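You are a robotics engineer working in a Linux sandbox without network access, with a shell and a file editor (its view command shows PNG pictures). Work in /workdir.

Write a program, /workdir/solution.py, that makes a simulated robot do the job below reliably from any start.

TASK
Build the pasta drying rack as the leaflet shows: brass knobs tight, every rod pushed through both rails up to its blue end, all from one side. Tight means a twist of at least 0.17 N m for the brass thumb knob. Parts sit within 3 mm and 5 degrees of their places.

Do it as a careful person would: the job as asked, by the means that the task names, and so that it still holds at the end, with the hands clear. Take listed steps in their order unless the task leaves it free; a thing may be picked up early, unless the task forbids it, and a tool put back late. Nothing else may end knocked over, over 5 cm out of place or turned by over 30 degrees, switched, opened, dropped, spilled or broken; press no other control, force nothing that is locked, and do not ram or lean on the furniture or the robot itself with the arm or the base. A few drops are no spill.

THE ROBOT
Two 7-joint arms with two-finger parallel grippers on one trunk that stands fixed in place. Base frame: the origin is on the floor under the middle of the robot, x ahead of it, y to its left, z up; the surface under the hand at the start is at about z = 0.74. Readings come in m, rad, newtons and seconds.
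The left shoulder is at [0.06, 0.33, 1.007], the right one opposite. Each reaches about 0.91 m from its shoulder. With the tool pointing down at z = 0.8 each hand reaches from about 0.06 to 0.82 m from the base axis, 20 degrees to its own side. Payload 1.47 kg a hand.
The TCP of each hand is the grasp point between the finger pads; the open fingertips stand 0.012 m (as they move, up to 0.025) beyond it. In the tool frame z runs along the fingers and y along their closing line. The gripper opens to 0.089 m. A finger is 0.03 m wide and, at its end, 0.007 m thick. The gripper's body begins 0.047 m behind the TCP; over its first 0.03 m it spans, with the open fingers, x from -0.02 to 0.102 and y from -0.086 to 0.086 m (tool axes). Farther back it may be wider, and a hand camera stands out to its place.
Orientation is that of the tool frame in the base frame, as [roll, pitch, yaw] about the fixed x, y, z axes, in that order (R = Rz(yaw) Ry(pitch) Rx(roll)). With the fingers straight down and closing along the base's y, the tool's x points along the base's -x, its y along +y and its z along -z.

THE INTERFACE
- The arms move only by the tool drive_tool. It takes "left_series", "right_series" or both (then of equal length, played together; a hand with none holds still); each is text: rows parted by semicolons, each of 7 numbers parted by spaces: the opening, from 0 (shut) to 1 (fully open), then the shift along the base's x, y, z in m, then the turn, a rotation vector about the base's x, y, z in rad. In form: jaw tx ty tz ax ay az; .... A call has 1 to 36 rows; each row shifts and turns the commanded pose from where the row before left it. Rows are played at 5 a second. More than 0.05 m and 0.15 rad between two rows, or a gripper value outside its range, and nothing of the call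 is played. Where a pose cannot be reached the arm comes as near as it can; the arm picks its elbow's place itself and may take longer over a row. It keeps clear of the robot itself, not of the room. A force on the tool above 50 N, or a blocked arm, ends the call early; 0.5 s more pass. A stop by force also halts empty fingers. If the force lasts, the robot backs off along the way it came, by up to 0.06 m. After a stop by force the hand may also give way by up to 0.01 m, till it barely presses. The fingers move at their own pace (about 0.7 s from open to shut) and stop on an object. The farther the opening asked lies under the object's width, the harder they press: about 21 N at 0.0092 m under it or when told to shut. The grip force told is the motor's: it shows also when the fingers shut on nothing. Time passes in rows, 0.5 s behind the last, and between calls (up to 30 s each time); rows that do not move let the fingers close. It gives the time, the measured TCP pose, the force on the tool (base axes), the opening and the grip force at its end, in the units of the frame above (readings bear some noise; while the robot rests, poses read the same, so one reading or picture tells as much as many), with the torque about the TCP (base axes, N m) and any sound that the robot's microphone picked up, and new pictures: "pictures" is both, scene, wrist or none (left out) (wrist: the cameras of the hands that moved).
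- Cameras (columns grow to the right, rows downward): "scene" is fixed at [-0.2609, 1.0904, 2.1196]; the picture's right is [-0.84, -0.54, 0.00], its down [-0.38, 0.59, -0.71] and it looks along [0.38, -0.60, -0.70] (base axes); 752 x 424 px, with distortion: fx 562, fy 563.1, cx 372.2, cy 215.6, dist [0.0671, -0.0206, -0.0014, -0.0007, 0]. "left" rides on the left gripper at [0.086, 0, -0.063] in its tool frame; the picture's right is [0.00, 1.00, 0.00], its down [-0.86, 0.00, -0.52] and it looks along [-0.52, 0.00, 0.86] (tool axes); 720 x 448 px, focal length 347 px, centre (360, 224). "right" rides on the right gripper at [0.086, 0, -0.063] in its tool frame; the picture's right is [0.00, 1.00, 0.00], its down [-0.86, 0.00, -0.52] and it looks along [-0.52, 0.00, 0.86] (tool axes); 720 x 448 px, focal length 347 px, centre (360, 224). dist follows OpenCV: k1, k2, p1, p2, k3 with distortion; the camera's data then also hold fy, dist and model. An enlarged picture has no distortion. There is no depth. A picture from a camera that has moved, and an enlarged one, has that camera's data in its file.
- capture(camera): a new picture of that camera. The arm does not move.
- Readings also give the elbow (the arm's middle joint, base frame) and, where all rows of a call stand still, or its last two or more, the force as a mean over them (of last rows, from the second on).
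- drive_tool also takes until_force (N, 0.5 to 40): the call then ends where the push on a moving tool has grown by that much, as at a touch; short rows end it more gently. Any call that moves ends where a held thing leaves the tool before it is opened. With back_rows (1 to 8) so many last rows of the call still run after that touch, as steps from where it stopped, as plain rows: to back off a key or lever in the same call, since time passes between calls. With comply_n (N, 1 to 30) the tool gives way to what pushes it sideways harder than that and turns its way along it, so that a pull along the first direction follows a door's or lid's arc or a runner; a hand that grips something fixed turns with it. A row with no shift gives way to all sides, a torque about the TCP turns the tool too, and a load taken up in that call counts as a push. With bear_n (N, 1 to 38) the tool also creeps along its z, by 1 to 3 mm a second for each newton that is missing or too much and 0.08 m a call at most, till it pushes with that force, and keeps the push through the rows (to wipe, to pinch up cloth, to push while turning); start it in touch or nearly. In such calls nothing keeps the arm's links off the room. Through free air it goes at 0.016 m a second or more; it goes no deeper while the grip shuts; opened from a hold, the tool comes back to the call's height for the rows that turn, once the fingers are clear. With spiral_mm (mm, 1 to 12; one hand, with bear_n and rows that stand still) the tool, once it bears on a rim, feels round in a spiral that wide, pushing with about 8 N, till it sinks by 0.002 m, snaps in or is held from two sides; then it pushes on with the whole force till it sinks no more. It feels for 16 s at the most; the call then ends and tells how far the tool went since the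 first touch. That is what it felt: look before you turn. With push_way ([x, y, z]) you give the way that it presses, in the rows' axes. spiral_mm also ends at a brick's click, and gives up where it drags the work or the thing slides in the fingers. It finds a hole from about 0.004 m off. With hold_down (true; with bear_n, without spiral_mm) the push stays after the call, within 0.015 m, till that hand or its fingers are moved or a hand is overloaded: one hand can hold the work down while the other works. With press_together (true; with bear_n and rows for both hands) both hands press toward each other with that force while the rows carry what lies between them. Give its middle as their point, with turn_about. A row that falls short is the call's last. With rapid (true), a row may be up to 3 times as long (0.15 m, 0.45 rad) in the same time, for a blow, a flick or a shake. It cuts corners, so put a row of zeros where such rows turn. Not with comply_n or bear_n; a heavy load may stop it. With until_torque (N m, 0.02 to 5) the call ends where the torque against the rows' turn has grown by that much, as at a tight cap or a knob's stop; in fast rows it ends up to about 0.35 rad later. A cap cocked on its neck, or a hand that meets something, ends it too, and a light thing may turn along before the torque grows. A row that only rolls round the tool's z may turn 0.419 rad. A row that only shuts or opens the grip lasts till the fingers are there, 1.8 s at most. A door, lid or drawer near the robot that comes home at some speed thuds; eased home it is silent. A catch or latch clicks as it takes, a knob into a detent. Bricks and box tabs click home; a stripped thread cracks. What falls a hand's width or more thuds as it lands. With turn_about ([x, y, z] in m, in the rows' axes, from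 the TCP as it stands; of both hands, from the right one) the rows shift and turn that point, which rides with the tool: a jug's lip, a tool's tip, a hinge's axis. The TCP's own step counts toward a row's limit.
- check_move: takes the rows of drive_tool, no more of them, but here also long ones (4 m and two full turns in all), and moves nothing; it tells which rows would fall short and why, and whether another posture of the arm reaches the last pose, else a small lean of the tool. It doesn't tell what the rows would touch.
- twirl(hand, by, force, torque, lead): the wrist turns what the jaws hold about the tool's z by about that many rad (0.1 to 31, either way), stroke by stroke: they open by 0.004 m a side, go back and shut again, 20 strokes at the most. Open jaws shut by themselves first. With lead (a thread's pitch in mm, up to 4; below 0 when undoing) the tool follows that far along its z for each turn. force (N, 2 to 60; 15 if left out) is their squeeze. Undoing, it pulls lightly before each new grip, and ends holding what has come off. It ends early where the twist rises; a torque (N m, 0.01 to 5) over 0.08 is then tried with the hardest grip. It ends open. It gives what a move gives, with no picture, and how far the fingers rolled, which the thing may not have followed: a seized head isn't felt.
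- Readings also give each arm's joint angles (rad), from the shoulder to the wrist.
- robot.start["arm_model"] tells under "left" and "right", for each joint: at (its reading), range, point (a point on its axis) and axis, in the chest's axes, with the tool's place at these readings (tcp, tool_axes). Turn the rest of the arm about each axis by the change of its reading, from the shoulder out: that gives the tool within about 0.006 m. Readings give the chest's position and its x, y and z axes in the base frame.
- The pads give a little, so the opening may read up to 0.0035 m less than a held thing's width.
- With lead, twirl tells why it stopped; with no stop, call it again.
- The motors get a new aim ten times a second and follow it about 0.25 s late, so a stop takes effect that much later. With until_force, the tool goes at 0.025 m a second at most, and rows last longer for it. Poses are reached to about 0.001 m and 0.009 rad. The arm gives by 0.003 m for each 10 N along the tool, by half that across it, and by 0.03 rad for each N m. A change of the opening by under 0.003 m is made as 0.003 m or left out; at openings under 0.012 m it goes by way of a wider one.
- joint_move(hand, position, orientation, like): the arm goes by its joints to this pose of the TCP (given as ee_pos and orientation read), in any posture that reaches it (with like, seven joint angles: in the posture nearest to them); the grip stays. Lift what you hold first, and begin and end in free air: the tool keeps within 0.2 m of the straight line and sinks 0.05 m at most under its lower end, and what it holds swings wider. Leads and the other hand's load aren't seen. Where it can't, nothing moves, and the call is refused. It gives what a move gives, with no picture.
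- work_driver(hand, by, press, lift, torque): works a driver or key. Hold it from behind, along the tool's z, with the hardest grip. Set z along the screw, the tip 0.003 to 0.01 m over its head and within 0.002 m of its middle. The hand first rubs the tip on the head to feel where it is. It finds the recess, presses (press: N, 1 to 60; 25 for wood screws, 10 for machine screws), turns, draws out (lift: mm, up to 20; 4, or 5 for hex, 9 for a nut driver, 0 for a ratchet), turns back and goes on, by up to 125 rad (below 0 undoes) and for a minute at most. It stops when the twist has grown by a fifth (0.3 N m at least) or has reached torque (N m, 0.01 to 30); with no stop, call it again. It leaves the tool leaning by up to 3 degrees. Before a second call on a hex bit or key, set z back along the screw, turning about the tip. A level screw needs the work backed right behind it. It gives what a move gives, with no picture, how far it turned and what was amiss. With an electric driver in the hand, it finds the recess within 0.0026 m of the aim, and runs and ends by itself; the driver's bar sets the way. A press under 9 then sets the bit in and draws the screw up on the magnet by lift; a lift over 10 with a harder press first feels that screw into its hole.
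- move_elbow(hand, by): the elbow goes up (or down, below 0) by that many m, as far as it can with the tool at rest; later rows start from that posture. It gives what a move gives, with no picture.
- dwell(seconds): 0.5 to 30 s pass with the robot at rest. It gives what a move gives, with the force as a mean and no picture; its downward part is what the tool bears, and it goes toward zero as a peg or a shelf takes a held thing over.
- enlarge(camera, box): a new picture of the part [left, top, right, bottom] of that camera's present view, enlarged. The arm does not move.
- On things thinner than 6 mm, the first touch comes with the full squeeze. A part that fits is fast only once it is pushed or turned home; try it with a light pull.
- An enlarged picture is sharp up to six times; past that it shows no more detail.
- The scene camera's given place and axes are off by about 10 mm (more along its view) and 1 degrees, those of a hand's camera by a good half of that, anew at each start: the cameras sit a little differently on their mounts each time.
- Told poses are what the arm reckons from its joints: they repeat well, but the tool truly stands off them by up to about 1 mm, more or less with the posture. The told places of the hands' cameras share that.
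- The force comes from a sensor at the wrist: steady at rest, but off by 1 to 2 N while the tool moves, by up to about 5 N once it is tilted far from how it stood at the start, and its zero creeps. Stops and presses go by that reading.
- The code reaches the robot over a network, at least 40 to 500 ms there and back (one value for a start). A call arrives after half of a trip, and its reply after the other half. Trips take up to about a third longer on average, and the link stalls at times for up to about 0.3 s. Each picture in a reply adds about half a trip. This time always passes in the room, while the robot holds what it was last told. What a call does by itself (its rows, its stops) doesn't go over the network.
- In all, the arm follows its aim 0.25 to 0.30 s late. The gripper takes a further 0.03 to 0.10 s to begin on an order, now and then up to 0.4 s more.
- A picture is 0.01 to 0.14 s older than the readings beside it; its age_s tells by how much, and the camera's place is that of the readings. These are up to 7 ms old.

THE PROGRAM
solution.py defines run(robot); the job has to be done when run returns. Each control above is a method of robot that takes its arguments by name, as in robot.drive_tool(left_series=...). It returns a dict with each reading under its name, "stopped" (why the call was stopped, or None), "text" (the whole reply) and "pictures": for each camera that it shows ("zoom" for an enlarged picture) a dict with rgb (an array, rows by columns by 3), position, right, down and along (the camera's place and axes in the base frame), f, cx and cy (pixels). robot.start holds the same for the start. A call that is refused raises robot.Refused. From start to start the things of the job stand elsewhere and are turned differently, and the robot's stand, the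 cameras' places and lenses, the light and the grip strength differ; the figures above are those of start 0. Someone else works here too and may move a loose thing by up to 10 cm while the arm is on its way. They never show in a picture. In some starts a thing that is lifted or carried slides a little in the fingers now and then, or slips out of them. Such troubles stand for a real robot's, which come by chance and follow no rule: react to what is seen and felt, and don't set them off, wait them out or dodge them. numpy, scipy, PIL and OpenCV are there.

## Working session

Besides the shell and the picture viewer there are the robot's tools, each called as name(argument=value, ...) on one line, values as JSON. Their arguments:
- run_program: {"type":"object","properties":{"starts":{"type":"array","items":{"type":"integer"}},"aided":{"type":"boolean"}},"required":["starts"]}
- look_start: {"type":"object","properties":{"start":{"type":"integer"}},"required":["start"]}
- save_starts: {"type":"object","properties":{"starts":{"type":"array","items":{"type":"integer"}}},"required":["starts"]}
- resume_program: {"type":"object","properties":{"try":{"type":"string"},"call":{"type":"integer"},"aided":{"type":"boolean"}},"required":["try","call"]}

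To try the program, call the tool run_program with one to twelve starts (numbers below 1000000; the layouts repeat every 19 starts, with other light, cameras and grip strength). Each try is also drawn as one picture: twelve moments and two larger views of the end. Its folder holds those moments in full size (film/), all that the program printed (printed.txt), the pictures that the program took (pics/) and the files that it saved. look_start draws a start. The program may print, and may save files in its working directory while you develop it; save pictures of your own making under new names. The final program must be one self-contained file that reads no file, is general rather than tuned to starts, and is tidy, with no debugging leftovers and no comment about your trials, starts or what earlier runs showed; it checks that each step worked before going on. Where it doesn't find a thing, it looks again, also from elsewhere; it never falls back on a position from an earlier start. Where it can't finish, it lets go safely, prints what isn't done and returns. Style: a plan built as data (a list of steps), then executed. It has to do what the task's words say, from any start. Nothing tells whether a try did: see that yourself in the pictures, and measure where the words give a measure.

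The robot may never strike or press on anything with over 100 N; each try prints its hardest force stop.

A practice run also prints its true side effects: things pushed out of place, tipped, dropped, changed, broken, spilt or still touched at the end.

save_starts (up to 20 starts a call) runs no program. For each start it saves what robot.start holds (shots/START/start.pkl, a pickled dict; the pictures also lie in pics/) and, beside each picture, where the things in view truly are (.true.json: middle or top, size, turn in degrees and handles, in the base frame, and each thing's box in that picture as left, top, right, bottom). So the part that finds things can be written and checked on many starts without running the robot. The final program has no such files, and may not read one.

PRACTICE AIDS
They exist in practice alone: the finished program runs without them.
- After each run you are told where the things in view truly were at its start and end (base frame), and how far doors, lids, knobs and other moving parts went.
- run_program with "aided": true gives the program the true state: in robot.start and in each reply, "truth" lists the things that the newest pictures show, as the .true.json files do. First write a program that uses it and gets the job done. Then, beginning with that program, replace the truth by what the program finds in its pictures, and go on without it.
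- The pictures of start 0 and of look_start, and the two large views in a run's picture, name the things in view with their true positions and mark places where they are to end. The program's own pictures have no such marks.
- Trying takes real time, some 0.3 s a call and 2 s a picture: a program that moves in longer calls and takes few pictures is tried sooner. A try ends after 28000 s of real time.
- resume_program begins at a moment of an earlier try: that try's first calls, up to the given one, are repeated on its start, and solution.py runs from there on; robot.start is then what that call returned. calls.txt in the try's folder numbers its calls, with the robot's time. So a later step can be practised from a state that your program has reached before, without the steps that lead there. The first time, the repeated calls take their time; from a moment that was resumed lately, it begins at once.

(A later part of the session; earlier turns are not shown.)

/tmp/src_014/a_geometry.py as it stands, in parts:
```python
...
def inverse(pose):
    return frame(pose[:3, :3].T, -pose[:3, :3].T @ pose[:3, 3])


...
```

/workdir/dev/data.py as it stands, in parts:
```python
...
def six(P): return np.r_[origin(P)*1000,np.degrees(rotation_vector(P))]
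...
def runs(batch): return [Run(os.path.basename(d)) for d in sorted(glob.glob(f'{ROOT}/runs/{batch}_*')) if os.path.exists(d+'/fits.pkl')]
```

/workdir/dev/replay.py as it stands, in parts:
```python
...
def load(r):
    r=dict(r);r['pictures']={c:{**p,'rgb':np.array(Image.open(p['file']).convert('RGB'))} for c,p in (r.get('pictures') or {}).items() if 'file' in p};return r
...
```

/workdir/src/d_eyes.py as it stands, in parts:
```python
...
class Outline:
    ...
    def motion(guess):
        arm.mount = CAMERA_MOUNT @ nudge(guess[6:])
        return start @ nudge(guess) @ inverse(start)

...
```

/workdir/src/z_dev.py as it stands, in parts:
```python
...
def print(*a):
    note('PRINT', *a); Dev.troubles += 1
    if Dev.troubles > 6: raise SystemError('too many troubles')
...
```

View /tmp/m.png

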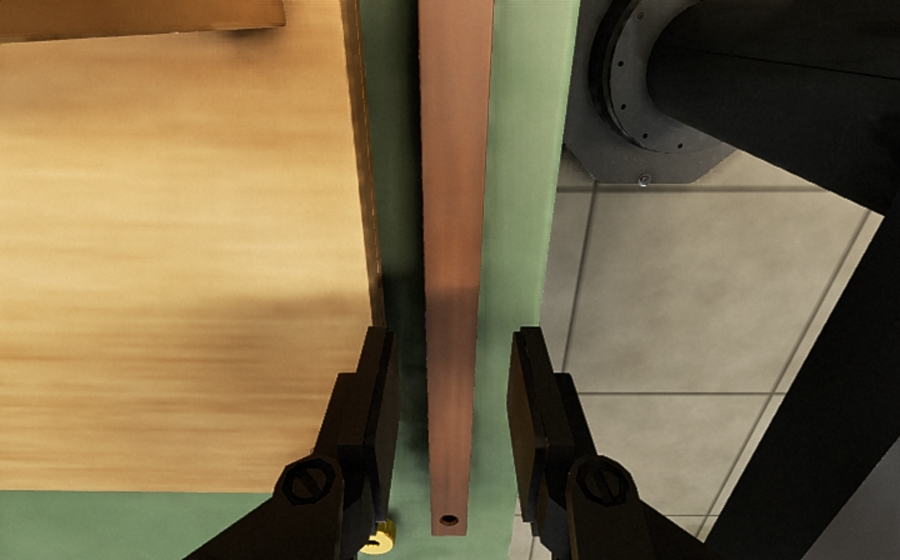

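```bash
cd /workdir && for s in 43; do echo "##### $s"; cat runs/015_start$s/out.txt | cut -c1-240 | grep -v "find rod\|find knob" | sed -n 1,75p; done
```

```text
##### 43
=== get_ready  t 0 call 0
=== find_base  t 9.6 call 4
=== calibrate left t 9.6 call 4
   cal left 0.97 [-0.4  0.2  0.1  0.1 -0.  -0.1] [ 1.7 -0.5  0.5] tilt 0
=== calibrate right t 31.9 call 14
   cal right 0.87 [ 0.9 -0.2 -4.2  0.3  0.1 -1.2] [-2.2  0.1 -0.3] tilt 0
=== survey  t 57.4 call 25
   c27 track_rack base 0.99 [ 0.3 -0.6  0.1  0.   0.1  0. ] true [-2.5  0.6 -0.1] tilt 0
   find leg 4 of 4 10s [[0.586, 0.346, 0.826], [0.466, 0.346, 0.826], [0.406, 0.346, 0.826], [0.526, 0.346, 0.826]]
   find rail 2 of 2 7s [[0.505, 0.171, 0.753], [0.48, 0.117, 0.753]]
=== draw_in  t 94.2 call 42
   pull 0.0
=== mount leg (1, -1) t 94.2 call 42
   hold left [0.406 0.346 0.826] cost 2.0 lean [  1. -30.] roll 0 38
   c44 inspect leg 0.91 [ 0.3  0.6  0.   0.1 -0.1 -1.6] true [ 2.  -0.2 -0. ] tilt 0
   c50 sight_load leg 0.87 [ 2.3  0.3 -4.5 -0.   0.8 -0. ] true [ 3.8 -0.4  5.4] tilt 0
   c50 track_rack base 0.82 [-5.4  0.8 -0.4 -0.  -0.  -1.1] true [ 2.9 -0.1  0.4] tilt 0
   push leg -5 home [-0.6  0.4 -4.5 -0.1  0.  -0. ] free [-0.2  0.4  0.6]
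   c55 track_rack base 0.97 [ 1.3 -0.1 -0.1 -0.1 -0.1  0.1] true [ 1.6 -0.   0.1] tilt 0
   c55 measure leg 0.89 [-0.2 -0.5  4.   0.   0.5 -0. ] true [2.1 0.2 0.5] tilt 0
=== mount leg (1, 1) t 147.7 call 55
   hold left [0.466 0.346 0.826] cost 0.7 lean [  0. -10.] roll -2 25
   c57 inspect leg 0.89 [-0.   0.4  0.   0.   0.1  0.3] true [ 1.9 -0.5  0. ] tilt 0
   c63 sight_load leg 0.86 [ 1.6  0.3 -1.1 -0.2  0.1  0. ] true [ 3.1 -0.2  1.6] tilt 0
   c63 sight_load leg 0.85 [ 0.9  0.3 -0.  -0.2 -0.1  0. ] true [ 2.5 -0.2  0.6] tilt 0
   c63 track_rack base 0.92 [-0.2 -0.2 -1.   0.1 -0.  -0. ] true [1.8 0.2 1. ] tilt 0
   push leg -5 home [-0.  -0.4 -0.1  0.2 -0.  -0.2] touch [0.1 0.1 0.2]
   c68 track_rack base 0.90 [-0.7  0.  -0.9  0.  -0.1  0. ] true [2.5 0.1 0.9] tilt 0
   c68 measure leg 0.87 [ 0.1 -0.4 -1.6  0.2 -0.3  0.1] true [ 2.8 -0.6  1.8] tilt 0
=== mount leg (-1, -1) t 174.3 call 68
   hold left [0.586 0.346 0.826] cost 0.0 lean [-0.  0.] roll -3 -37
   c70 inspect leg 0.87 [-0.4  0.4  0.  -0.1  0.4  1.7] true [ 1.6 -0.3 -0. ] tilt 0
     call 74 t 187.8  ['stopped in row 7 (left hand): the held thing left the tool; the commanded pose is now the measured one']
   c77 track_rack base 0.96 [ 1.6  0.4 -0.1  0.1 -0.  -0.1] true [ 0.9 -0.3  0.1] tilt 0
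   c77 measure leg 0.00 LOW [0. 0. 0. 0. 0. 0.] true -
   c77 measure leg 0.00 LOW [0. 0. 0. 0. 0. 0.] true -
   c79 track_rack base 0.95 [-1.   0.4 -0.   0.   0.   0.1] true [ 1.9 -0.7  0. ] tilt 0
   c79 measure leg 0.39 LOW [ 0.6  2.3 -6.1  0.3 -0.1  0.1] true -
   c79 measure leg 0.39 LOW [ 0.6  2.3 -6.1  0.3 -0.1  0.1] true -
   c81 track_rack base 0.97 [-0.  -0.1 -0.2 -0.1  0.1 -0.1] true [ 1.9 -0.6  0.2] tilt 0
   c81 measure leg 0.24 LOW [ 2.  -0.2 -1.2  0.1  0.4  0.2] true -
   c81 measure leg 0.24 LOW [ 2.  -0.2 -1.2  0.1  0.4  0.2] true -
PRINT Trouble in mount: the leg is not in its place
   TRUTH [('base', [0.508, -0.057, 0.754], -93.0, 0), (' leg', [0.631, -0.149, 0.84], -93.0, 0), (' leg', [0.641, 0.02, 0.84], -93.0, 0), (' leg', [0.528, 0.345, 0.836], -90.0, 0), (' leg', [0.5, 0.209, 0.767], -15.0, 77), ('rail', [0.483, 
   c86 track_rack base 0.98 [ 3.9 -1.   0.4  0.1 -0.   1. ] true [-2.   0.4 -0.4] tilt 0
   find leg 2 of 2 8s [[0.526, 0.346, 0.826], [0.498, 0.217, 0.749]]
   find rail 1 of 2 6s [[0.481, 0.117, 0.753]]
   c104 track_rack base 0.99 [ 0.6  0.1  0.2  0.1  0.  -0. ] true [-2.6  0.3 -0.2] tilt 0
   find leg 2 of 2 16s [[0.526, 0.345, 0.826], [0.506, 0.218, 0.749]]
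   find rail 1 of 2 9s [[0.482, 0.116, 0.753]]
   hold left [0.526 0.345 0.826] cost 0.0 lean [-0.  0.] roll -1 -37
   c121 inspect leg 0.89 [ 0.   0.1  0.  -0.1  0.1 -0.6] true [ 2.2 -0.1  0. ] tilt 0
   c127 sight_load leg 0.93 [ 1.1  0.3 -2.6 -0.1  0.3  0.1] true [ 2.3 -1.5  0.7] tilt 0
   c127 sight_load leg 0.90 [-1.6  0.3 -0.1 -0.1 -0.5  0.2] true [ 2.4  0.6 -1.8] tilt 0
   c127 track_rack base 0.95 [-4.3  0.9 -0.1  0.   0.  -0.9] true [ 1.7 -0.5  0.1] tilt 0
   push leg -5 home [-0.3 -0.3  1.9 -0.1 -0.3 -0.1] touch [ 0.  -0.1 -0.2]
   c132 track_rack base 0.97 [-0.2  0.1  0.5  0.1  0.1  0. ] true [ 2.  -0.6 -0.5] tilt 0
   c132 measure leg 0.85 [ 0.1  0.1 -1.7  0.  -0.  -0. ] true [ 2.2 -0.7 -0.2] tilt 0
=== mount leg (-1, 1) t 360.5 call 132
PRINT Trouble in mount: no leg lies within reach
   TRUTH [('base', [0.508, -0.057, 0.754], -93.0, 0), (' leg', [0.631, -0.149, 0.84], -93.0, 0), (' leg', [0.641, 0.02, 0.84], -93.0, 0), (' leg', [0.376, -0.135, 0.84], 177.0, 0), (' leg', [0.5, 0.209, 0.767], -15.0, 77), ('rail', [0.483, 
   c137 track_rack base 0.98 [ 4.6 -1.1  0.5  0.1  0.   0.9] true [-2.6  0.5 -0.5] tilt 0
   find leg 1 of 1 8s [[0.507, 0.218, 0.749]]
   find rail 1 of 2 7s [[0.48, 0.117, 0.753]]
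   c155 track_rack base 0.98 [-0.1  0.3  0.5  0.1  0.   0. ] true [-2.5  0.2 -0.5] tilt 0
   find leg 1 of 1 20s [[0.506, 0.216, 0.749]]
   find rail 0 of 2 12s []
PRINT Trouble in mount: no leg lies within reach
   TRUTH [('base', [0.508, -0.057, 0.754], -93.0, 0), (' leg', [0.631, -0.149, 0.84], -93.0, 0), (' leg', [0.641, 0.02, 0.84], -93.0, 0), (' leg', [0.376, -0.135, 0.84], 177.0, 0), (' leg', [0.5, 0.209, 0.767], -15.0, 77), ('rail', [0.483, 
   c175 track_rack base 0.98 [ 0.  -0.3  0.4  0.1 -0.   0. ] true [-2.5  0.4 -0.4] tilt 0
   find leg 1 of 1 11s [[0.494, 0.218, 0.749]]
   find rail 1 of 2 7s [[0.482, 0.116, 0.753]]
   c194 track_rack base 0.98 [-0.3  0.1  0.7  0.1 -0.1  0. ] true [-2.2  0.4 -0.7] tilt 0
   find leg 1 of 1 16s [[0.506, 0.218, 0.749]]
   find rail 1 of 2 9s [[0.481, 0.116, 0.753]]
```

View /workdir/runs/015_start43/film.png

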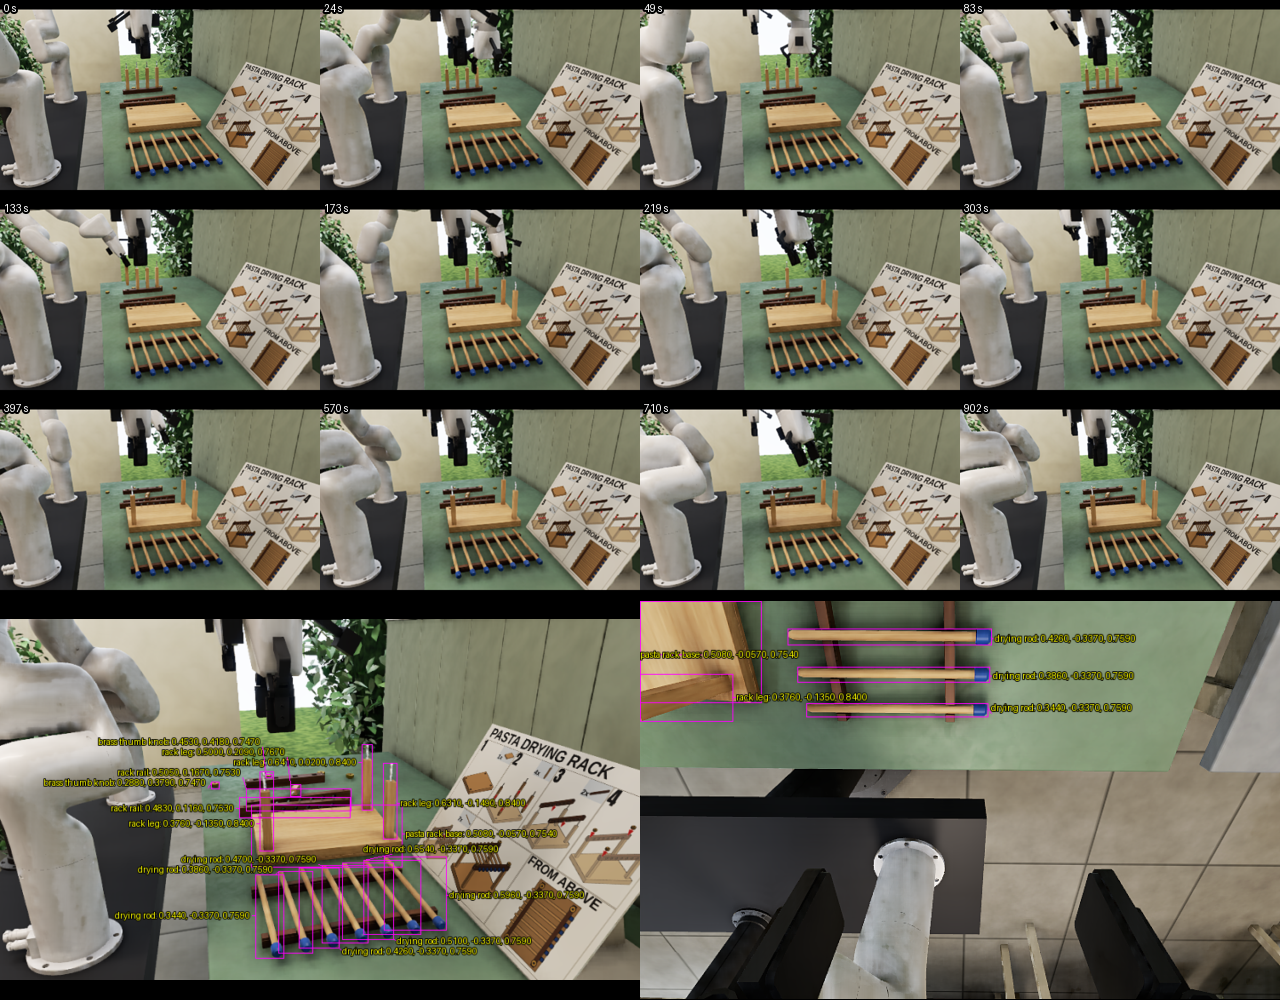

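```bash
cd /workdir && ls runs | sed 's/_.*//' | uniq -c | tr '\n' ' '; echo; grep -l "left the tool" runs/*/calls.txt runs/*/out.txt runs/*/printed.txt 2>/dev/null; cat > dev/t21.py <<'E'
import pickle,glob,os,numpy as np
for d in sorted(glob.glob('/workdir/runs/*')):
    if not os.path.exists(d+'/log.pkl'): continue
    try: log=pickle.load(open(d+'/log.pkl','rb'))
    except Exception as e: print(d,e); continue
    ev=[];grips=0
    for i,l in enumerate(log):
        if not isinstance(l,dict): continue
        r=l.get('reply') or {};t=r.get('text','')
        if 'left the tool' in t or 'thud' in t:
            side='left' if 'left_series' in l.get('kw',{}) else 'right'
            nxt=next((x['reply'].get('truth') for x in log[i:] if x.get('reply',{}).get('truth') and len(x['reply']['truth'])>2),None)
            ev.append((i,r['time'],l.get('tag'),side,r[side+'_ee_pos'],'slip' if 'left the tool' in t else '', [x for x in t.split('\n') if 'thud' in x]))
    print(os.path.basename(d),len(log),round(max((l.get('reply') or {}).get('time',0) for l in log if isinstance(l,dict))),*ev,sep=' | ')
E
python3 dev/t21.py
```

```text
      1 002       1 003       1 004       3 005       1 006       1 007       1 008       3 009       1 010       1 011       1 012      12 013       3 014      12 015 
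runs/013_start8/out.txt
runs/014_start21/out.txt
runs/014_start29/out.txt
runs/015_start40/out.txt
runs/015_start43/out.txt
runs/015_start45/out.txt
runs/015_start46/out.txt
runs/015_start48/out.txt
runs/015_start50/out.txt
runs/005_start0/printed.txt
runs/005_start19/printed.txt
runs/005_start38/printed.txt
003_start0 | 12 | 0
004_start0 | 27 | 0
005_start0 | 4 | 0
005_start19 | 4 | 0
005_start38 | 4 | 0
006_start0 | 8 | 0
007_start0 | 11 | 0
008_start0 | 1 | 0Traceback (most recent call last):
  File "/workdir/dev/t21.py", line 14, in <module>
    print(os.path.basename(d),len(log),round(max((l.get('reply') or {}).get('time',0) for l in log if isinstance(l,dict))),*ev,sep=' | ')
                                             ~~~^^^^^^^^^^^^^^^^^^^^^^^^^^^^^^^^^^^^^^^^^^^^^^^^^^^^^^^^^^^^^^^^^^^^^^^^^
ValueError: max() iterable argument is empty
```

```bash
cd /workdir && for s in 45 48; do echo "##### $s"; grep -n -B7 -A3 "PRINT\|left the tool" runs/015_start$s/out.txt | cut -c1-200 | grep -v "find rod\|find knob\|TRUTH" | head -n 90; done
```

```text
##### 45
61-   push rail -5 home [-0.3 -0.2 -0.5  0.1 -0.2 -0.3] touch [0.2 0.  0.7]
62-   c115 track_rack base 0.97 [-0.5  1.  -1.3 -0.1 -0.1  0.1] true [-1.3 -1.3  1.3] tilt 0
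63-   c115 measure rail 0.98 [ 0.  -0.2 -0.5 -0.  -0.1 -0.1] true [-0.4 -1.6  1. ] tilt 0
64-=== mount rail 1 t 263.7 call 115
65-   hold left [0.575 0.239 0.753] cost 0.0 lean [ 0. -0.] roll 9 17
66-   c117 inspect rail 0.87 [-2.2  0.3 -0.1  0.3  0.  -0.1] true [-1.  -2.5  0.2] tilt 0
67-   c119 inspect rail 0.90 [-0.1  0.1 -0.   0.   0.1  0.1] true [-1.1 -2.4  0.2] tilt 0
68:     call 123 t 281.4  ['heard: thud', 'stopped in row 4 (left hand): the held thing left the tool; the commanded pose is now the measured one']
69-   c126 track_rack base 0.95 [-2.5  0.1 -0.3 -0.  -0.   0.1] true [ 1.2 -1.4  0.3] tilt 0
70-   c126 measure rail 0.27 LOW [-0.2 -0.  -0.5 -0.1 -0.3  0.1] true -
71-   c126 measure rail 0.27 LOW [-0.2 -0.  -0.5 -0.1 -0.3  0.1] true -
72-   c128 track_rack base 0.98 [ 0.9  0.3 -0.8 -0.   0.  -0.1] true [ 0.3 -1.8  0.8] tilt 0
73-   c128 measure rail 0.36 LOW [ 0.1  1.  -8.7 -0.  -0.1 -0.5] true -
74-   c128 measure rail 0.36 LOW [ 0.1  1.  -8.7 -0.  -0.1 -0.5] true -
75-   c130 track_rack base 0.99 [ 0.   0.2 -1.1 -0.  -0.   0. ] true [ 0.2 -2.   1.1] tilt 0
76-   c130 measure rail 0.35 LOW [  0.1  -1.8 -21.    0.8  -0.3   0.3] true -
77-   c130 measure rail 0.35 LOW [  0.1  -1.8 -21.    0.8  -0.3   0.3] true -
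78:PRINT Trouble in mount: the rail is not in its place
80-   c135 track_rack base 0.98 [ 0.1 -2.8  0.3  0.1  0.   0.1] true [ 0.1  0.8 -0.3] tilt 0
--
124-   c222 sight_seat leg 0.79 [-0.4 -0.9 -0.   0.1 -0.3 -0.2] true 
125-   c222 measure knob 0.89 [ 0.1  1.1  0.9 -0.1  0.2 -0. ] true [-0.8 -2.1 -0.7] tilt 0
126-     call 241 t 640.9 4.503 ['stopped: the twist at the wrist rose to the torque asked for']
127-   press knob -2.9 -> -5.5
128-=== mount knob (-1, -1) t 648.3 call 246
129-   hold left [0.566 0.447 0.749] cost 0.0 lean [ 0. -0.] roll 47 41
130-   c248 inspect knob 0.24 LOW [13.4  2.6  0.   0.   0.   0. ] true [-36.3  54.7  -0. ] tilt 0
131:PRINT Trouble in mount: the knob is not where it was
133-   c253 track_rack base 0.98 [ 0.1 -0.   0.5  0.1 -0.   0.2] true [ 0.  -2.7 -0.5] tilt 0
--
150-   c283 sight_seat leg 0.80 [ 0.3 -1.4 -0.   0.   0.1 -0.1] true 
151-   c283 measure knob 0.89 [ 0.3  0.8  0.2 -0.2  0.1  0. ] true [-0.3 -2.1 -0. ] tilt 0
152-     call 302 t 838.8 4.241 ['stopped: the twist at the wrist rose to the torque asked for']
153-   press knob -2.9 -> -5.5
154-=== mount knob (-1, 1) t 845.9 call 307
155-   hold left [0.759 0.358 0.749] cost 1.0 lean [  3. -10.] roll 13 8
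156-   c309 inspect knob 0.90 [-1.5 -1.   0.   0.   0.  -0.2] true -
157:     call 313 t 861.3  ['heard: thud', 'stopped in row 6 (left hand): the held thing left the tool; the commanded pose is now the measured one']
158-   c316 track_rack base 0.92 [-4.8  2.8 -0.4  0.   0.1 -0. ] true [ 2.8 -3.8  0.4] tilt 0
159-   c316 sight_seat leg 0.77 [-0.8 -1.3 -0.  -0.   0.1  0. ] true 
160-   c316 measure knob 0.00 LOW [-0.  0. -0. -0. -0. -0.] true -
--
163-   c318 sight_seat leg 0.77 [-0.6 -0.9 -0.   0.1  0.1 -0. ] true 
164-   c318 measure knob 0.43 LOW [-0.4 -0.   3.8  0.   0.  -0. ] true -
165-   c318 measure knob 0.44 LOW [-0.4 -0.   3.8  0.   0.  -0. ] true -
166-   c320 track_rack base 0.97 [-0.2 -0.  -0.7 -0.   0.1 -0. ] true [ 0.3 -0.3  0.7] tilt 0
167-   c320 sight_seat leg 0.80 [-0.6 -0.6 -0.  -0.  -0.  -0. ] true 
168-   c320 measure knob 0.30 LOW [-0.6 -1.   1.2  0.   0.   0. ] true -
169-   c320 measure knob 0.31 LOW [-0.2 -0.1  4.4  0.   0.   0. ] true -
170:PRINT Trouble in mount: the knob is not in its place
172-   c325 track_rack base 0.97 [ 0.  -1.2  0.6  0.1  0.1  0.2] true [ 0.2  0.9 -0.6] tilt 0
--
186-   c353 measure knob 0.87 [ 0.7 -0.4  1.2 -0.1  0.  -0. ] true -
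187-=== tighten (-1, 1) t 963.4 call 353
188-   c355 track_rack base 0.92 [ 0.1 -0.6 -0.1 -0.  -0.1 -0.1] true [-0.2 -0.3  0.1] tilt 0
189-   c355 sight_seat leg 0.79 [-0.5 -1.2 -0.  -0.   0.  -0.1] true 
190-   c355 measure knob 0.86 [-0.9  0.6 -8.9 -0.2 -0.  -0. ] true -
191-     call 358 t 974.7  ['stopped in row 4 (left hand): the torque grew by the amount asked; the commanded pose is now the measured one']
192-   press knob -2.9 -> -5.4
193:PRINT Trouble in tighten: the knob is not tight on the rail
195-   c371 track_rack base 0.97 [-0.4 -1.2  0.6  0.1 -0.1  0.2] true [ 0.2  0.9 -0.6] tilt 0
197-   find leg 0 of 0 0s []
198-   find rail 0 of 0 0s []
200-   c388 track_rack base 0.92 [ 0.6  0.7 -0.3  0.  -0.1 -0.1] true [-0.4  0.2  0.3] tilt 0
201-   c388 sight_seat leg 0.78 [-1.1 -0.2 -0.   0.1 -0.1 -0.1] true 
202-   c388 measure knob 0.83 [ 0.3  0.9 -2.7 -0.1 -0.1  0. ] true -
203-   press knob -2.9 -> -5.0
204:PRINT Trouble in tighten: the knob is not tight on the rail
206-   c403 track_rack base 0.98 [-0.7 -0.7  0.1  0.1 -0.   0.2] true [ 0.3  0.8 -0.1] tilt 0
##### 48
128-   c242 sight_seat leg 0.80 [ 0.4 -1.3  0.  -0.   0.  -0. ] true 
129-   c242 measure knob 0.86 [ 0.4  0.8  0.4 -0.2  0.1 -0. ] true -
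130-     call 261 t 770.3 4.939 ['stopped: the twist at the wrist rose to the torque asked for']
131-   press knob -2.9 -> -4.6
132-=== mount knob (-1, 1) t 778.5 call 266
133-   hold left [0.618 0.414 0.749] cost 0.0 lean [-0.  0.] roll 21 32
134-   c268 inspect knob 0.82 [ 0.4  0.6  0.  -0.  -0.1 -0.1] true -
135:     call 271 t 791.4  ['stopped in row 4 (left hand): the held thing left the tool; the commanded pose is now the measured one']
136:PRINT Trouble in mount: the part slipped out of the fingers
138-   c276 track_rack base 0.99 [ 0.4  3.1 -0.1  0.   0.   0.8] true [ 1.1 -0.2  0.1] tilt 0
```

```bash
cd /workdir && cat > dev/t21.py <<'E'
import pickle,glob,os,numpy as np
for d in sorted(glob.glob('/workdir/runs/01[345]*')):
    if not os.path.exists(d+'/log.pkl'): continue
    log=pickle.load(open(d+'/log.pkl','rb'))
    ev=[];grips=0
    for i,l in enumerate(log):
        r=l.get('reply') or {};t=r.get('text','')
        if 'left the tool' in t or 'thud' in t:
            side='left' if 'left_series' in l.get('kw',{}) else 'right'
            ev.append((i,r['time'],l.get('tag'),side,r[side+'_ee_pos'],'slip' if 'left the tool' in t else '', 'thud' in t))
    print(os.path.basename(d),round(max((l.get('reply') or {}).get('time',0) for l in log)),*ev,sep=' | ')
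E
python3 dev/t21.py; grep -h "left the tool" runs/005*/printed.txt | cut -c1-200; grep -h "TRUTH" runs/015_start45/out.txt | head -3 | cut -c1-900
```

```text
013_start1 | 467
013_start11 | 497
013_start12 | 493
013_start13 | 506
013_start14 | 486 | (242, 454.3, None, 'left', [0.6647, 0.1223, 0.971], '', True)
013_start15 | 528
013_start18 | 511
013_start3 | 513
013_start4 | 564
013_start6 | 483
013_start8 | 240 | (118, 210.4, None, 'left', [0.5728, 0.1741, 0.8128], 'slip', False)
013_start9 | 531
014_start21 | 1191 | (194, 377.7, 'mount knob (1, -1)', 'left', [0.4295, 0.3185, 0.9962], 'slip', False)
014_start29 | 578 | (206, 399.4, 'mount knob (1, -1)', 'left', [0.4583, 0.019, 1.0849], 'slip', True)
014_start34 | 1870
015_start40 | 1409 | (199, 521.8, 'mount knob (1, 1)', 'left', [0.5792, 0.3068, 0.9132], 'slip', True)
015_start41 | 603
015_start42 | 1334
015_start43 | 902 | (74, 187.8, 'mount leg (-1, -1)', 'left', [0.5131, 0.1776, 0.948], 'slip', False)
015_start44 | 1330
015_start45 | 1403 | (123, 281.4, 'mount rail 1', 'left', [0.5755, 0.2372, 0.9605], 'slip', True) | (313, 861.3, 'mount knob (-1, 1)', 'left', [0.7554, 0.3561, 0.9947], 'slip', True)
015_start46 | 1401 | (511, 1221.7, 'mount rod -2', 'right', [0.4045, -0.4248, 0.9245], 'slip', False)
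015_start47 | 540
015_start48 | 1405 | (271, 791.4, 'mount knob (-1, 1)', 'left', [0.6185, 0.4154, 0.8109], 'slip', False)
015_start49 | 1200
015_start50 | 1405 | (477, 1247.8, 'mount rod -2', 'right', [0.3692, -0.301, 1.0622], 'slip', True)
015_start51 | 1402
up t 28.5 l [0.4628, -0.0065, 0.8168] err [  3.    5.6 -60.6] [0. 0. 2.] F [-0.2, 0.0, -0.3] T [0.0, -0.02, 0.0] gap 0.0889 0.0 stop stopped in row 2 (left hand): the held thing left the tool; the com
     ['stopped in row 2 (left hand): the held thing left the tool; the commanded pose is now the measured one'] ["left joints allow a turn about the tool's z of"]
up t 28.5 l [0.463, -0.0071, 0.8336] err [  2.3   5.2 -43.7] [ 3. -2.  1.] F [-0.2, -0.1, 0.1] T [0.02, -0.01, 0.0] gap 0.0889 0.1 stop stopped in row 3 (left hand): the held thing left the tool; the 
     ['stopped in row 3 (left hand): the held thing left the tool; the commanded pose is now the measured one'] ["left joints allow a turn about the tool's z of"]
up t 31.9 l [0.463, -0.007, 0.8236] err [  1.7   5.4 -52.4] [0. 0. 2.] F [0.0, -0.1, 0.1] T [0.03, -0.01, 0.0] gap 0.0888 0.0 stop stopped in row 2 (left hand): the held thing left the tool; the comma
     ['stopped in row 2 (left hand): the held thing left the tool; the commanded pose is now the measured one'] ["left joints allow a turn about the tool's z of"]
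   TRUTH [('base', [0.534, 0.036, 0.754], -95.0, 0), (' leg', [0.653, -0.061, 0.84], -95.0, 0), (' leg', [0.414, 0.133, 0.84], -96.0, 0), (' leg', [0.398, -0.037, 0.84], -95.0, 0), (' leg', [0.669, 0.108, 0.84], -96.0, 0), ('rail', [0.526, -0.049, 0.906], -95.0, 0), ('rail', [0.577, 0.245, 0.753], -84.0, 0), (' rod', [0.444, -0.287, 0.759], 180.0, 90), (' rod', [0.486, -0.287, 0.759], 180.0, 90), (' rod', [0.526, -0.287, 0.759], 0.0, 90), (' rod', [0.57, -0.287, 0.759], 180.0, 90), (' rod', [0.61, -0.287, 0.759], 0.0, 90), (' rod', [0.654, -0.287, 0.759], 180.0, 90), (' rod', [0.696, -0.287, 0.759], 180.0, 90), ('knob', [0.448, 0.388, 0.747], 110.0, 0), ('knob', [0.565, 0.445, 0.747], -101.0, 0)]
   TRUTH [('base', [0.534, 0.036, 0.754], -95.0, 0), (' leg', [0.653, -0.061, 0.84], -96.0, 0), (' leg', [0.414, 0.132, 0.84], -95.0, 0), (' leg', [0.398, -0.037, 0.84], -96.0, 0), (' leg', [0.669, 0.108, 0.84], -97.0, 0), ('rail', [0.526, -0.05, 0.906], -95.0, 0), ('rail', [0.541, 0.119, 0.906], -95.0, 0), (' rod', [0.444, -0.287, 0.759], 180.0, 90), (' rod', [0.486, -0.287, 0.759], 180.0, 90), (' rod', [0.526, -0.287, 0.759], 0.0, 90), (' rod', [0.57, -0.287, 0.759], 180.0, 90), (' rod', [0.61, -0.287, 0.759], 0.0, 90), (' rod', [0.654, -0.287, 0.759], 180.0, 90), (' rod', [0.696, -0.287, 0.759], 180.0, 90), ('knob', [0.669, 0.108, 0.926], 71.0, 0), ('knob', [0.525, 0.489, 0.747], -97.0, 0)]
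   TRUTH [('base', [0.534, 0.036, 0.754], -95.0, 0), (' leg', [0.653, -0.061, 0.84], -97.0, 0), (' leg', [0.414, 0.132, 0.84], -95.0, 0), (' leg', [0.398, -0.037, 0.84], -98.0, 0), (' leg', [0.669, 0.108, 0.84], -97.0, 0), ('rail', [0.526, -0.049, 0.906], -96.0, 0), ('rail', [0.541, 0.119, 0.906], -95.0, 0), (' rod', [0.444, -0.287, 0.759], 180.0, 90), (' rod', [0.486, -0.287, 0.759], 180.0, 90), (' rod', [0.526, -0.287, 0.759], 0.0, 90), (' rod', [0.57, -0.287, 0.759], 180.0, 90), (' rod', [0.61, -0.287, 0.759], 0.0, 90), (' rod', [0.654, -0.287, 0.759], 180.0, 90), (' rod', [0.696, -0.287, 0.759], 180.0, 90), ('knob', [0.669, 0.108, 0.926], 71.0, 0), ('knob', [0.398, -0.037, 0.926], 179.0, 0)]
```

```bash
cd /workdir && cat > dev/t22.py <<'E'
from data import *
# slides: sight_load free fits that are big
for r in runs('015')+runs('014'):
    out=[]
    for f in r.fits:
        if f.who=='sight_load' and f.spread[2]>1:
            d=six(inverse(f.pivot)@f.motion@f.pivot)
            if np.linalg.norm(d[:3])>5 or abs(d[4])>3 or f.share<.6: out.append(f'{f.step[6:]} c{f.call} {f.share:.2f} {d.round(0)}')
    print(r.name,*out[:4],sep=' | ')
E
cd dev; python3 t22.py; cd ..; sed -n 172,215p runs/015_start45/out.txt | cut -c1-200 | grep -v find
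```

```text
015_start40 | leg (1, -1) c50 0.91 [ 2.  0. -5.  0.  0. -0.]
015_start41
015_start42
015_start43 | leg (1, -1) c50 0.87 [ 2.  0. -4. -0.  1. -0.]
015_start44 | leg (-1, -1) c82 0.84 [  1.   1. -24.   0.  -2.  -0.]
015_start45
015_start46 | knob (-1, 1) c268 0.87 [-1. -0. -1. -0. -4.  0.] | rod -2 c569 0.87 [-1. -0.  1.  0. -4. -0.] | rod -2 c581 0.90 [-1. -0.  1.  0. -4. -0.] | rod -2 c587 0.86 [-1.  0.  1.  0. -3.  0.]
015_start47
015_start48
015_start49 | leg (1, -1) c59 0.86 [ 3.  0. -5. -0.  1.  0.]
015_start50 | knob (-1, 1) c266 0.93 [-1. -0.  1.  0. -3.  0.] | rod -1 c413 0.89 [-2.  0.  4.  0. -3.  1.] | rod -2 c476 0.58 [-1.  0.  7.  0.  1.  0.]
015_start51 | rail -1 c147 0.95 [-0.  0. -1. -0.  4.  0.] | rail -1 c278 0.98 [-0.  0. -1. -0. -4. -0.] | rail -1 c296 0.98 [-0.  0.  0. -0.  5.  0.]
014_start21
014_start29
014_start34
   c325 track_rack base 0.97 [ 0.  -1.2  0.6  0.1  0.1  0.2] true [ 0.2  0.9 -0.6] tilt 0
   hold left [0.786 0.297 0.749] cost 1.0 lean [ -0. -10.] roll 3 8
   c342 inspect knob 0.81 [-6.2  0.5 -0.   0.  -0.1  0.5] true -
   c348 sight_load knob 0.92 [ 1.4 -0.3 -2.7 -0.1 -0.4 -0. ] true -
   c348 track_rack base 0.97 [ 0.   1.4 -0.1  0.  -0.  -0.1] true [ 0.1 -0.5  0.1] tilt 0
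   c348 sight_seat leg 0.82 [-0.  -0.8  0.   0.1 -0.   0. ] true 
   FORCED 2
   push knob -5 home [-0.3  0.7 -4.9  0.3 -0.2 -0.2] free [1.4 0.4 1.5]
   c353 track_rack base 0.98 [ 0.2  0.4 -0.   0.   0.   0. ] true [-0.1 -0.9  0. ] tilt 0
   c353 sight_seat leg 0.87 [-0.7 -1.  -0.   0.2 -0.  -0.2] true 
   c353 measure knob 0.87 [ 0.7 -0.4  1.2 -0.1  0.  -0. ] true -
=== tighten (-1, 1) t 963.4 call 353
   c355 track_rack base 0.92 [ 0.1 -0.6 -0.1 -0.  -0.1 -0.1] true [-0.2 -0.3  0.1] tilt 0
   c355 sight_seat leg 0.79 [-0.5 -1.2 -0.  -0.   0.  -0.1] true 
   c355 measure knob 0.86 [-0.9  0.6 -8.9 -0.2 -0.  -0. ] true -
     call 358 t 974.7  ['stopped in row 4 (left hand): the torque grew by the amount asked; the commanded pose is now the measured one']
   press knob -2.9 -> -5.4
PRINT Trouble in tighten: the knob is not tight on the rail
   TRUTH [('base', [0.534, 0.036, 0.754], -95.0, 0), (' leg', [0.653, -0.061, 0.84], -97.0, 0), (' leg', [0.414, 0.132, 0.84], -95.0, 0), (' leg', [0.398, -0.037, 0.84], -98.0, 0), (' leg', [0.669, 0.
   c371 track_rack base 0.97 [-0.4 -1.2  0.6  0.1 -0.1  0.2] true [ 0.2  0.9 -0.6] tilt 0
   c388 track_rack base 0.92 [ 0.6  0.7 -0.3  0.  -0.1 -0.1] true [-0.4  0.2  0.3] tilt 0
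   c388 sight_seat leg 0.78 [-1.1 -0.2 -0.   0.1 -0.1 -0.1] true 
   c388 measure knob 0.83 [ 0.3  0.9 -2.7 -0.1 -0.1  0. ] true -
   press knob -2.9 -> -5.0
PRINT Trouble in tighten: the knob is not tight on the rail
   TRUTH [('base', [0.534, 0.036, 0.754], -95.0, 0), (' leg', [0.653, -0.061, 0.84], -96.0, 0), (' leg', [0.414, 0.132, 0.84], -97.0, 0), (' leg', [0.398, -0.037, 0.84], -98.0, 0), (' leg', [0.669, 0.
   c403 track_rack base 0.98 [-0.7 -0.7  0.1  0.1 -0.   0.2] true [ 0.3  0.8 -0.1] tilt 0
   c421 track_rack base 0.94 [ 0.7  1.2 -0.2 -0.  -0.2 -0.2] true [-0.4 -0.4  0.2] tilt 0
   c421 sight_seat leg 0.78 [-1.   0.7  0.   0.1 -0.1 -0.3] true 
   c421 measure knob 0.84 [ 0.4  0.5 -2.4 -0.   0.  -0. ] true -
Traceback (most recent call last):
  File "solution.py", line 1330, in run
```

```bash
cd /workdir && cat > dev/t23.py <<'E'
import pickle,glob,os,numpy as np,time
for d in sorted(glob.glob('/workdir/runs/01[45]*')):
    log=[l for l in pickle.load(open(d+'/log.pkl','rb')) if 'wall' in l]
    w=np.array([l['wall'] for l in log]);t=np.array([l['reply']['time'] for l in log]);pic=np.array([bool(l['reply']['pictures']) for l in log])
    dw,dt=np.diff(w),np.diff(t)
    print(os.path.basename(d),time.strftime('%H:%M',time.gmtime(w[0])),time.strftime('%H:%M',time.gmtime(w[-1])),round(w[-1]-w[0]),round(t[-1]),len(log),'pics',pic.sum(),'wall in pics',round(dw[pic[1:]].sum()),'twirl',round(sum(x for x,l in zip(dw,log[1:]) if l['name']=='twirl')))
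log=pickle.load(open('/workdir/runs/015_start43/log.pkl','rb'))
for i in range(71,76): r=log[i]['reply'];print(i,r['time'],r['left_ee_pos'],r['left_finger_gap'],r['left_grip_force'],r['stopped'])
log=pickle.load(open('/workdir/runs/015_start44/log.pkl','rb'))
for i in range(76,83): r=log[i]['reply'];print(i,r['time'],r.get('left_ee_pos'),r.get('left_finger_gap'),r.get('left_grip_force'),r.get('stopped'))
E
python3 dev/t23.py; grep -n -A12 "left the tool" runs/014_start29/out.txt | cut -c1-600
```

```text
108:     call 206 t 399.4  ['heard: thud', 'stopped in row 6 (left hand): the held thing left the tool; the commanded pose is now the measured one']
109-   c210 track_rack base 0.16 LOW [-3.7  1.7 -0.   0.  -0.1 -1.3] true [-44.1 -23.1   0. ] tilt 0
110-   c212 track_rack base 0.20 LOW [-5.  -7.8  2.  -0.1  0.1 -4. ] true [-42.8 -13.5  -2. ] tilt 0
111-   c212 track_rack base 0.38 LOW [ 1.8 12.6  0.4  0.3  0.5  1.5] true [-0.6 -1.7 -0.4] tilt 0
112-   c214 track_rack base 0.47 LOW [ 1.9 12.5  0.2  0.5  0.8  1.7] true [-0.7 -1.6 -0.2] tilt 0
113-   c214 track_rack base 0.20 LOW [  1.2 -14.8  -0.9   0.3  -0.1   0.2] true [ -6.2 -31.3   0.9] tilt 0
114-   c216 track_rack base 0.17 LOW [-7.9 -2.7 -2.1  0.  -0.1  0.9] true [  2.9 -43.3   2.1] tilt 0
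115-   c216 track_rack base 0.32 LOW [ 2.5  3.5 -0.2  0.3  0.1  1.3] true [ 4.5 16.4  0.2] tilt 0
116-PRINT Trouble in mount: the rack is not to be seen
117-   TRUTH [('base', [0.474, -0.047, 0.754], -104.0, 0), (' leg', [0.591, -0.086, 0.857], -112.0, 12), (' leg', [0.618, 0.006, 0.84], -104.0, 0), (' leg', [0.329, -0.103, 0.84], 166.0, 3), (' leg', [0.369, 0.066, 0.84], -104.0, 0), ('rail', [0.457, -0.102, 0.915], -88.0, 7), ('rail', [0.493, 0.036, 0.906], -104.0, 0), (' rod', [0.444, -0.337, 0.759], 180.0, 90), (' rod', [0.486, -0.337, 0.759], 180.0, 90), (' rod', [0.526, -0.337, 0.759], 0.0, 90), (' rod', [0.569, -0.341, 0.759], -179.0, 90), (' rod', [0.61, -0.337, 0.759], 0.0, 90), (' rod', [0.654, -0.337, 0.759], 180.0, 90), (' rod', [0.
118-   c221 track_rack base 0.28 LOW [ 6.2 12.9  0.8 -0.1 -0.  -0.4] true [ 0.8  7.2 -0.8] tilt 0
119-   c221 track_rack base 0.53 LOW [ 0.6 -1.8  0.8  0.2  0.4  1.3] true [ 0.5  0.7 -0.8] tilt 0
120-   c223 track_rack base 0.54 LOW [ 0.4 -1.   0.1  0.1 -0.1  1.1] true [ 0.6 -0.1 -0.1] tilt 0Traceback (most recent call last):
  File "/workdir/dev/t23.py", line 4, in <module>
    w=np.array([l['wall'] for l in log]);t=np.array([l['reply']['time'] for l in log]);pic=np.array([bool(l['reply']['pictures']) for l in log])
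                                                     ~~~~~~~~~~^^^^^^^^
KeyError: 'time'
```

```bash
cd /workdir && sed -i "s/if 'wall' in l\]/if 'wall' in l and 'time' in l['reply']]/" dev/t23.py && python3 dev/t23.py; cat dev/replay.py
```

```text
014_start21 08:49 09:45 3343 1191 522 pics 150 wall in pics 561 twirl 0
014_start29 08:49 09:17 1663 578 254 pics 77 wall in pics 289 twirl 0
014_start34 08:49 10:35 6335 1870 749 pics 194 wall in pics 594 twirl 446
015_start40 10:56 12:25 5306 1409 373 pics 98 wall in pics 408 twirl 2232
015_start41 10:56 11:21 1497 603 223 pics 78 wall in pics 293 twirl 0
015_start42 10:56 12:26 5368 1334 504 pics 110 wall in pics 451 twirl 1030
015_start43 10:57 11:36 2352 902 285 pics 111 wall in pics 405 twirl 0
015_start44 10:57 12:44 6418 1330 509 pics 109 wall in pics 625 twirl 517
015_start45 10:57 12:25 5293 1403 413 pics 107 wall in pics 434 twirl 1853
015_start46 10:56 12:44 6511 1401 555 pics 120 wall in pics 636 twirl 539
015_start47 10:57 11:21 1435 540 211 pics 70 wall in pics 253 twirl 0
015_start48 10:56 12:41 6333 1405 484 pics 104 wall in pics 589 twirl 599
015_start49 10:56 12:24 5270 1200 455 pics 93 wall in pics 473 twirl 476
015_start50 10:56 12:47 6681 1405 505 pics 111 wall in pics 632 twirl 825
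015_start51 10:56 12:37 6038 1402 514 pics 113 wall in pics 502 twirl 994
71 183.0 [0.5871, 0.3449, 0.884] 0.0319 0.1 None
72 184.1 [0.5871, 0.3449, 0.8841] 0.0179 27.8 None
73 185.7 [0.5876, 0.3447, 0.9285] 0.0179 28.0 None
74 187.8 [0.5131, 0.1776, 0.948] 0.0 22.6 stopped in row 7 (left hand): the held thing left the tool; the commanded pose is now the measured one
75 188.9 [0.513, 0.1772, 0.9478] 0.0099 0.1 None
76 186.9 [0.5764, 0.445, 0.9592] 0.032 0.0 None
77 191.0 [0.5774, 0.4444, 0.8839] 0.032 0.1 None
78 192.3 [0.5774, 0.4445, 0.8841] 0.018 28.2 None
79 193.9 [0.5774, 0.4442, 0.929] 0.018 0.3 None
80 197.9 [0.3783, -0.0641, 0.946] 0.018 28.2 None
81 199.1 [0.3787, -0.064, 0.9462] 0.018 27.9 None
# replays a recorded try through its own program (with the present dev layer); writes /tmp/replay/RUN/{out.txt,fits.pkl}
import sys,os,pickle,glob,types,numpy as np
from PIL import Image
def pictures(d):
    log=pickle.load(open(d+'/log.pkl','rb'));files=sorted((f for f in glob.glob(d+'/pics/*.png') if 'scene' not in f),key=lambda f:(int(os.path.basename(f).split('_')[0]),f));k=0
    for l in log:
        for cam in sorted(c for c in l['reply'].get('pictures') or {} if c!='scene'):
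            assert cam in files[k],(cam,files[k]);l['reply']['pictures'][cam]['file']=files[k];k+=1
    return log
def load(r):
    r=dict(r);r['pictures']={c:{**p,'rgb':np.array(Image.open(p['file']).convert('RGB'))} for c,p in (r.get('pictures') or {}).items() if 'file' in p};return r
class Replay:
    class Refused(Exception): pass
    def __init__(s,d,stop=10**9): s.log=pictures(d);s.i=0;s.start=load(s.log[0]['reply']);s.stop=stop
    def __getattr__(s,name):
        def call(**kw):
            s.i+=1
            if s.i>min(s.stop,len(s.log)-1): raise SystemError('replay over')
            l=s.log[s.i];assert l['name']==name,(s.i,l['name'],name)
            if 'refused' in l: raise s.Refused(l['refused'])
            return load(l['reply'])
        return call
def program(d):
    src=open(d+'/solution.py').read().split('# ================================================================ dev')[0]+open('/workdir/src/z_dev.py').read().replace('TIME_LIMIT = 1400','TIME_LIMIT = 1e9').replace('troubles > 6','troubles > 99')
    m=types.ModuleType('sol');sys.modules['sol']=m;exec(compile(src,'prog.py','exec'),m.__dict__);return m
if __name__=='__main__':
    d='/workdir/runs/'+sys.argv[1];o='/tmp/replay/'+sys.argv[1];os.makedirs(o,exist_ok=True);os.chdir(o)
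    program(d).run(Replay(d,*map(int,sys.argv[2:])));os.system(f'cp fits.pkl {d}/')Traceback (most recent call last):
  File "/workdir/dev/t23.py", line 10, in <module>
    for i in range(76,83): r=log[i]['reply'];print(i,r['time'],r.get('left_ee_pos'),r.get('left_finger_gap'),r.get('left_grip_force'),r.get('stopped'))
                                                     ~^^^^^^^^
KeyError: 'time'
```

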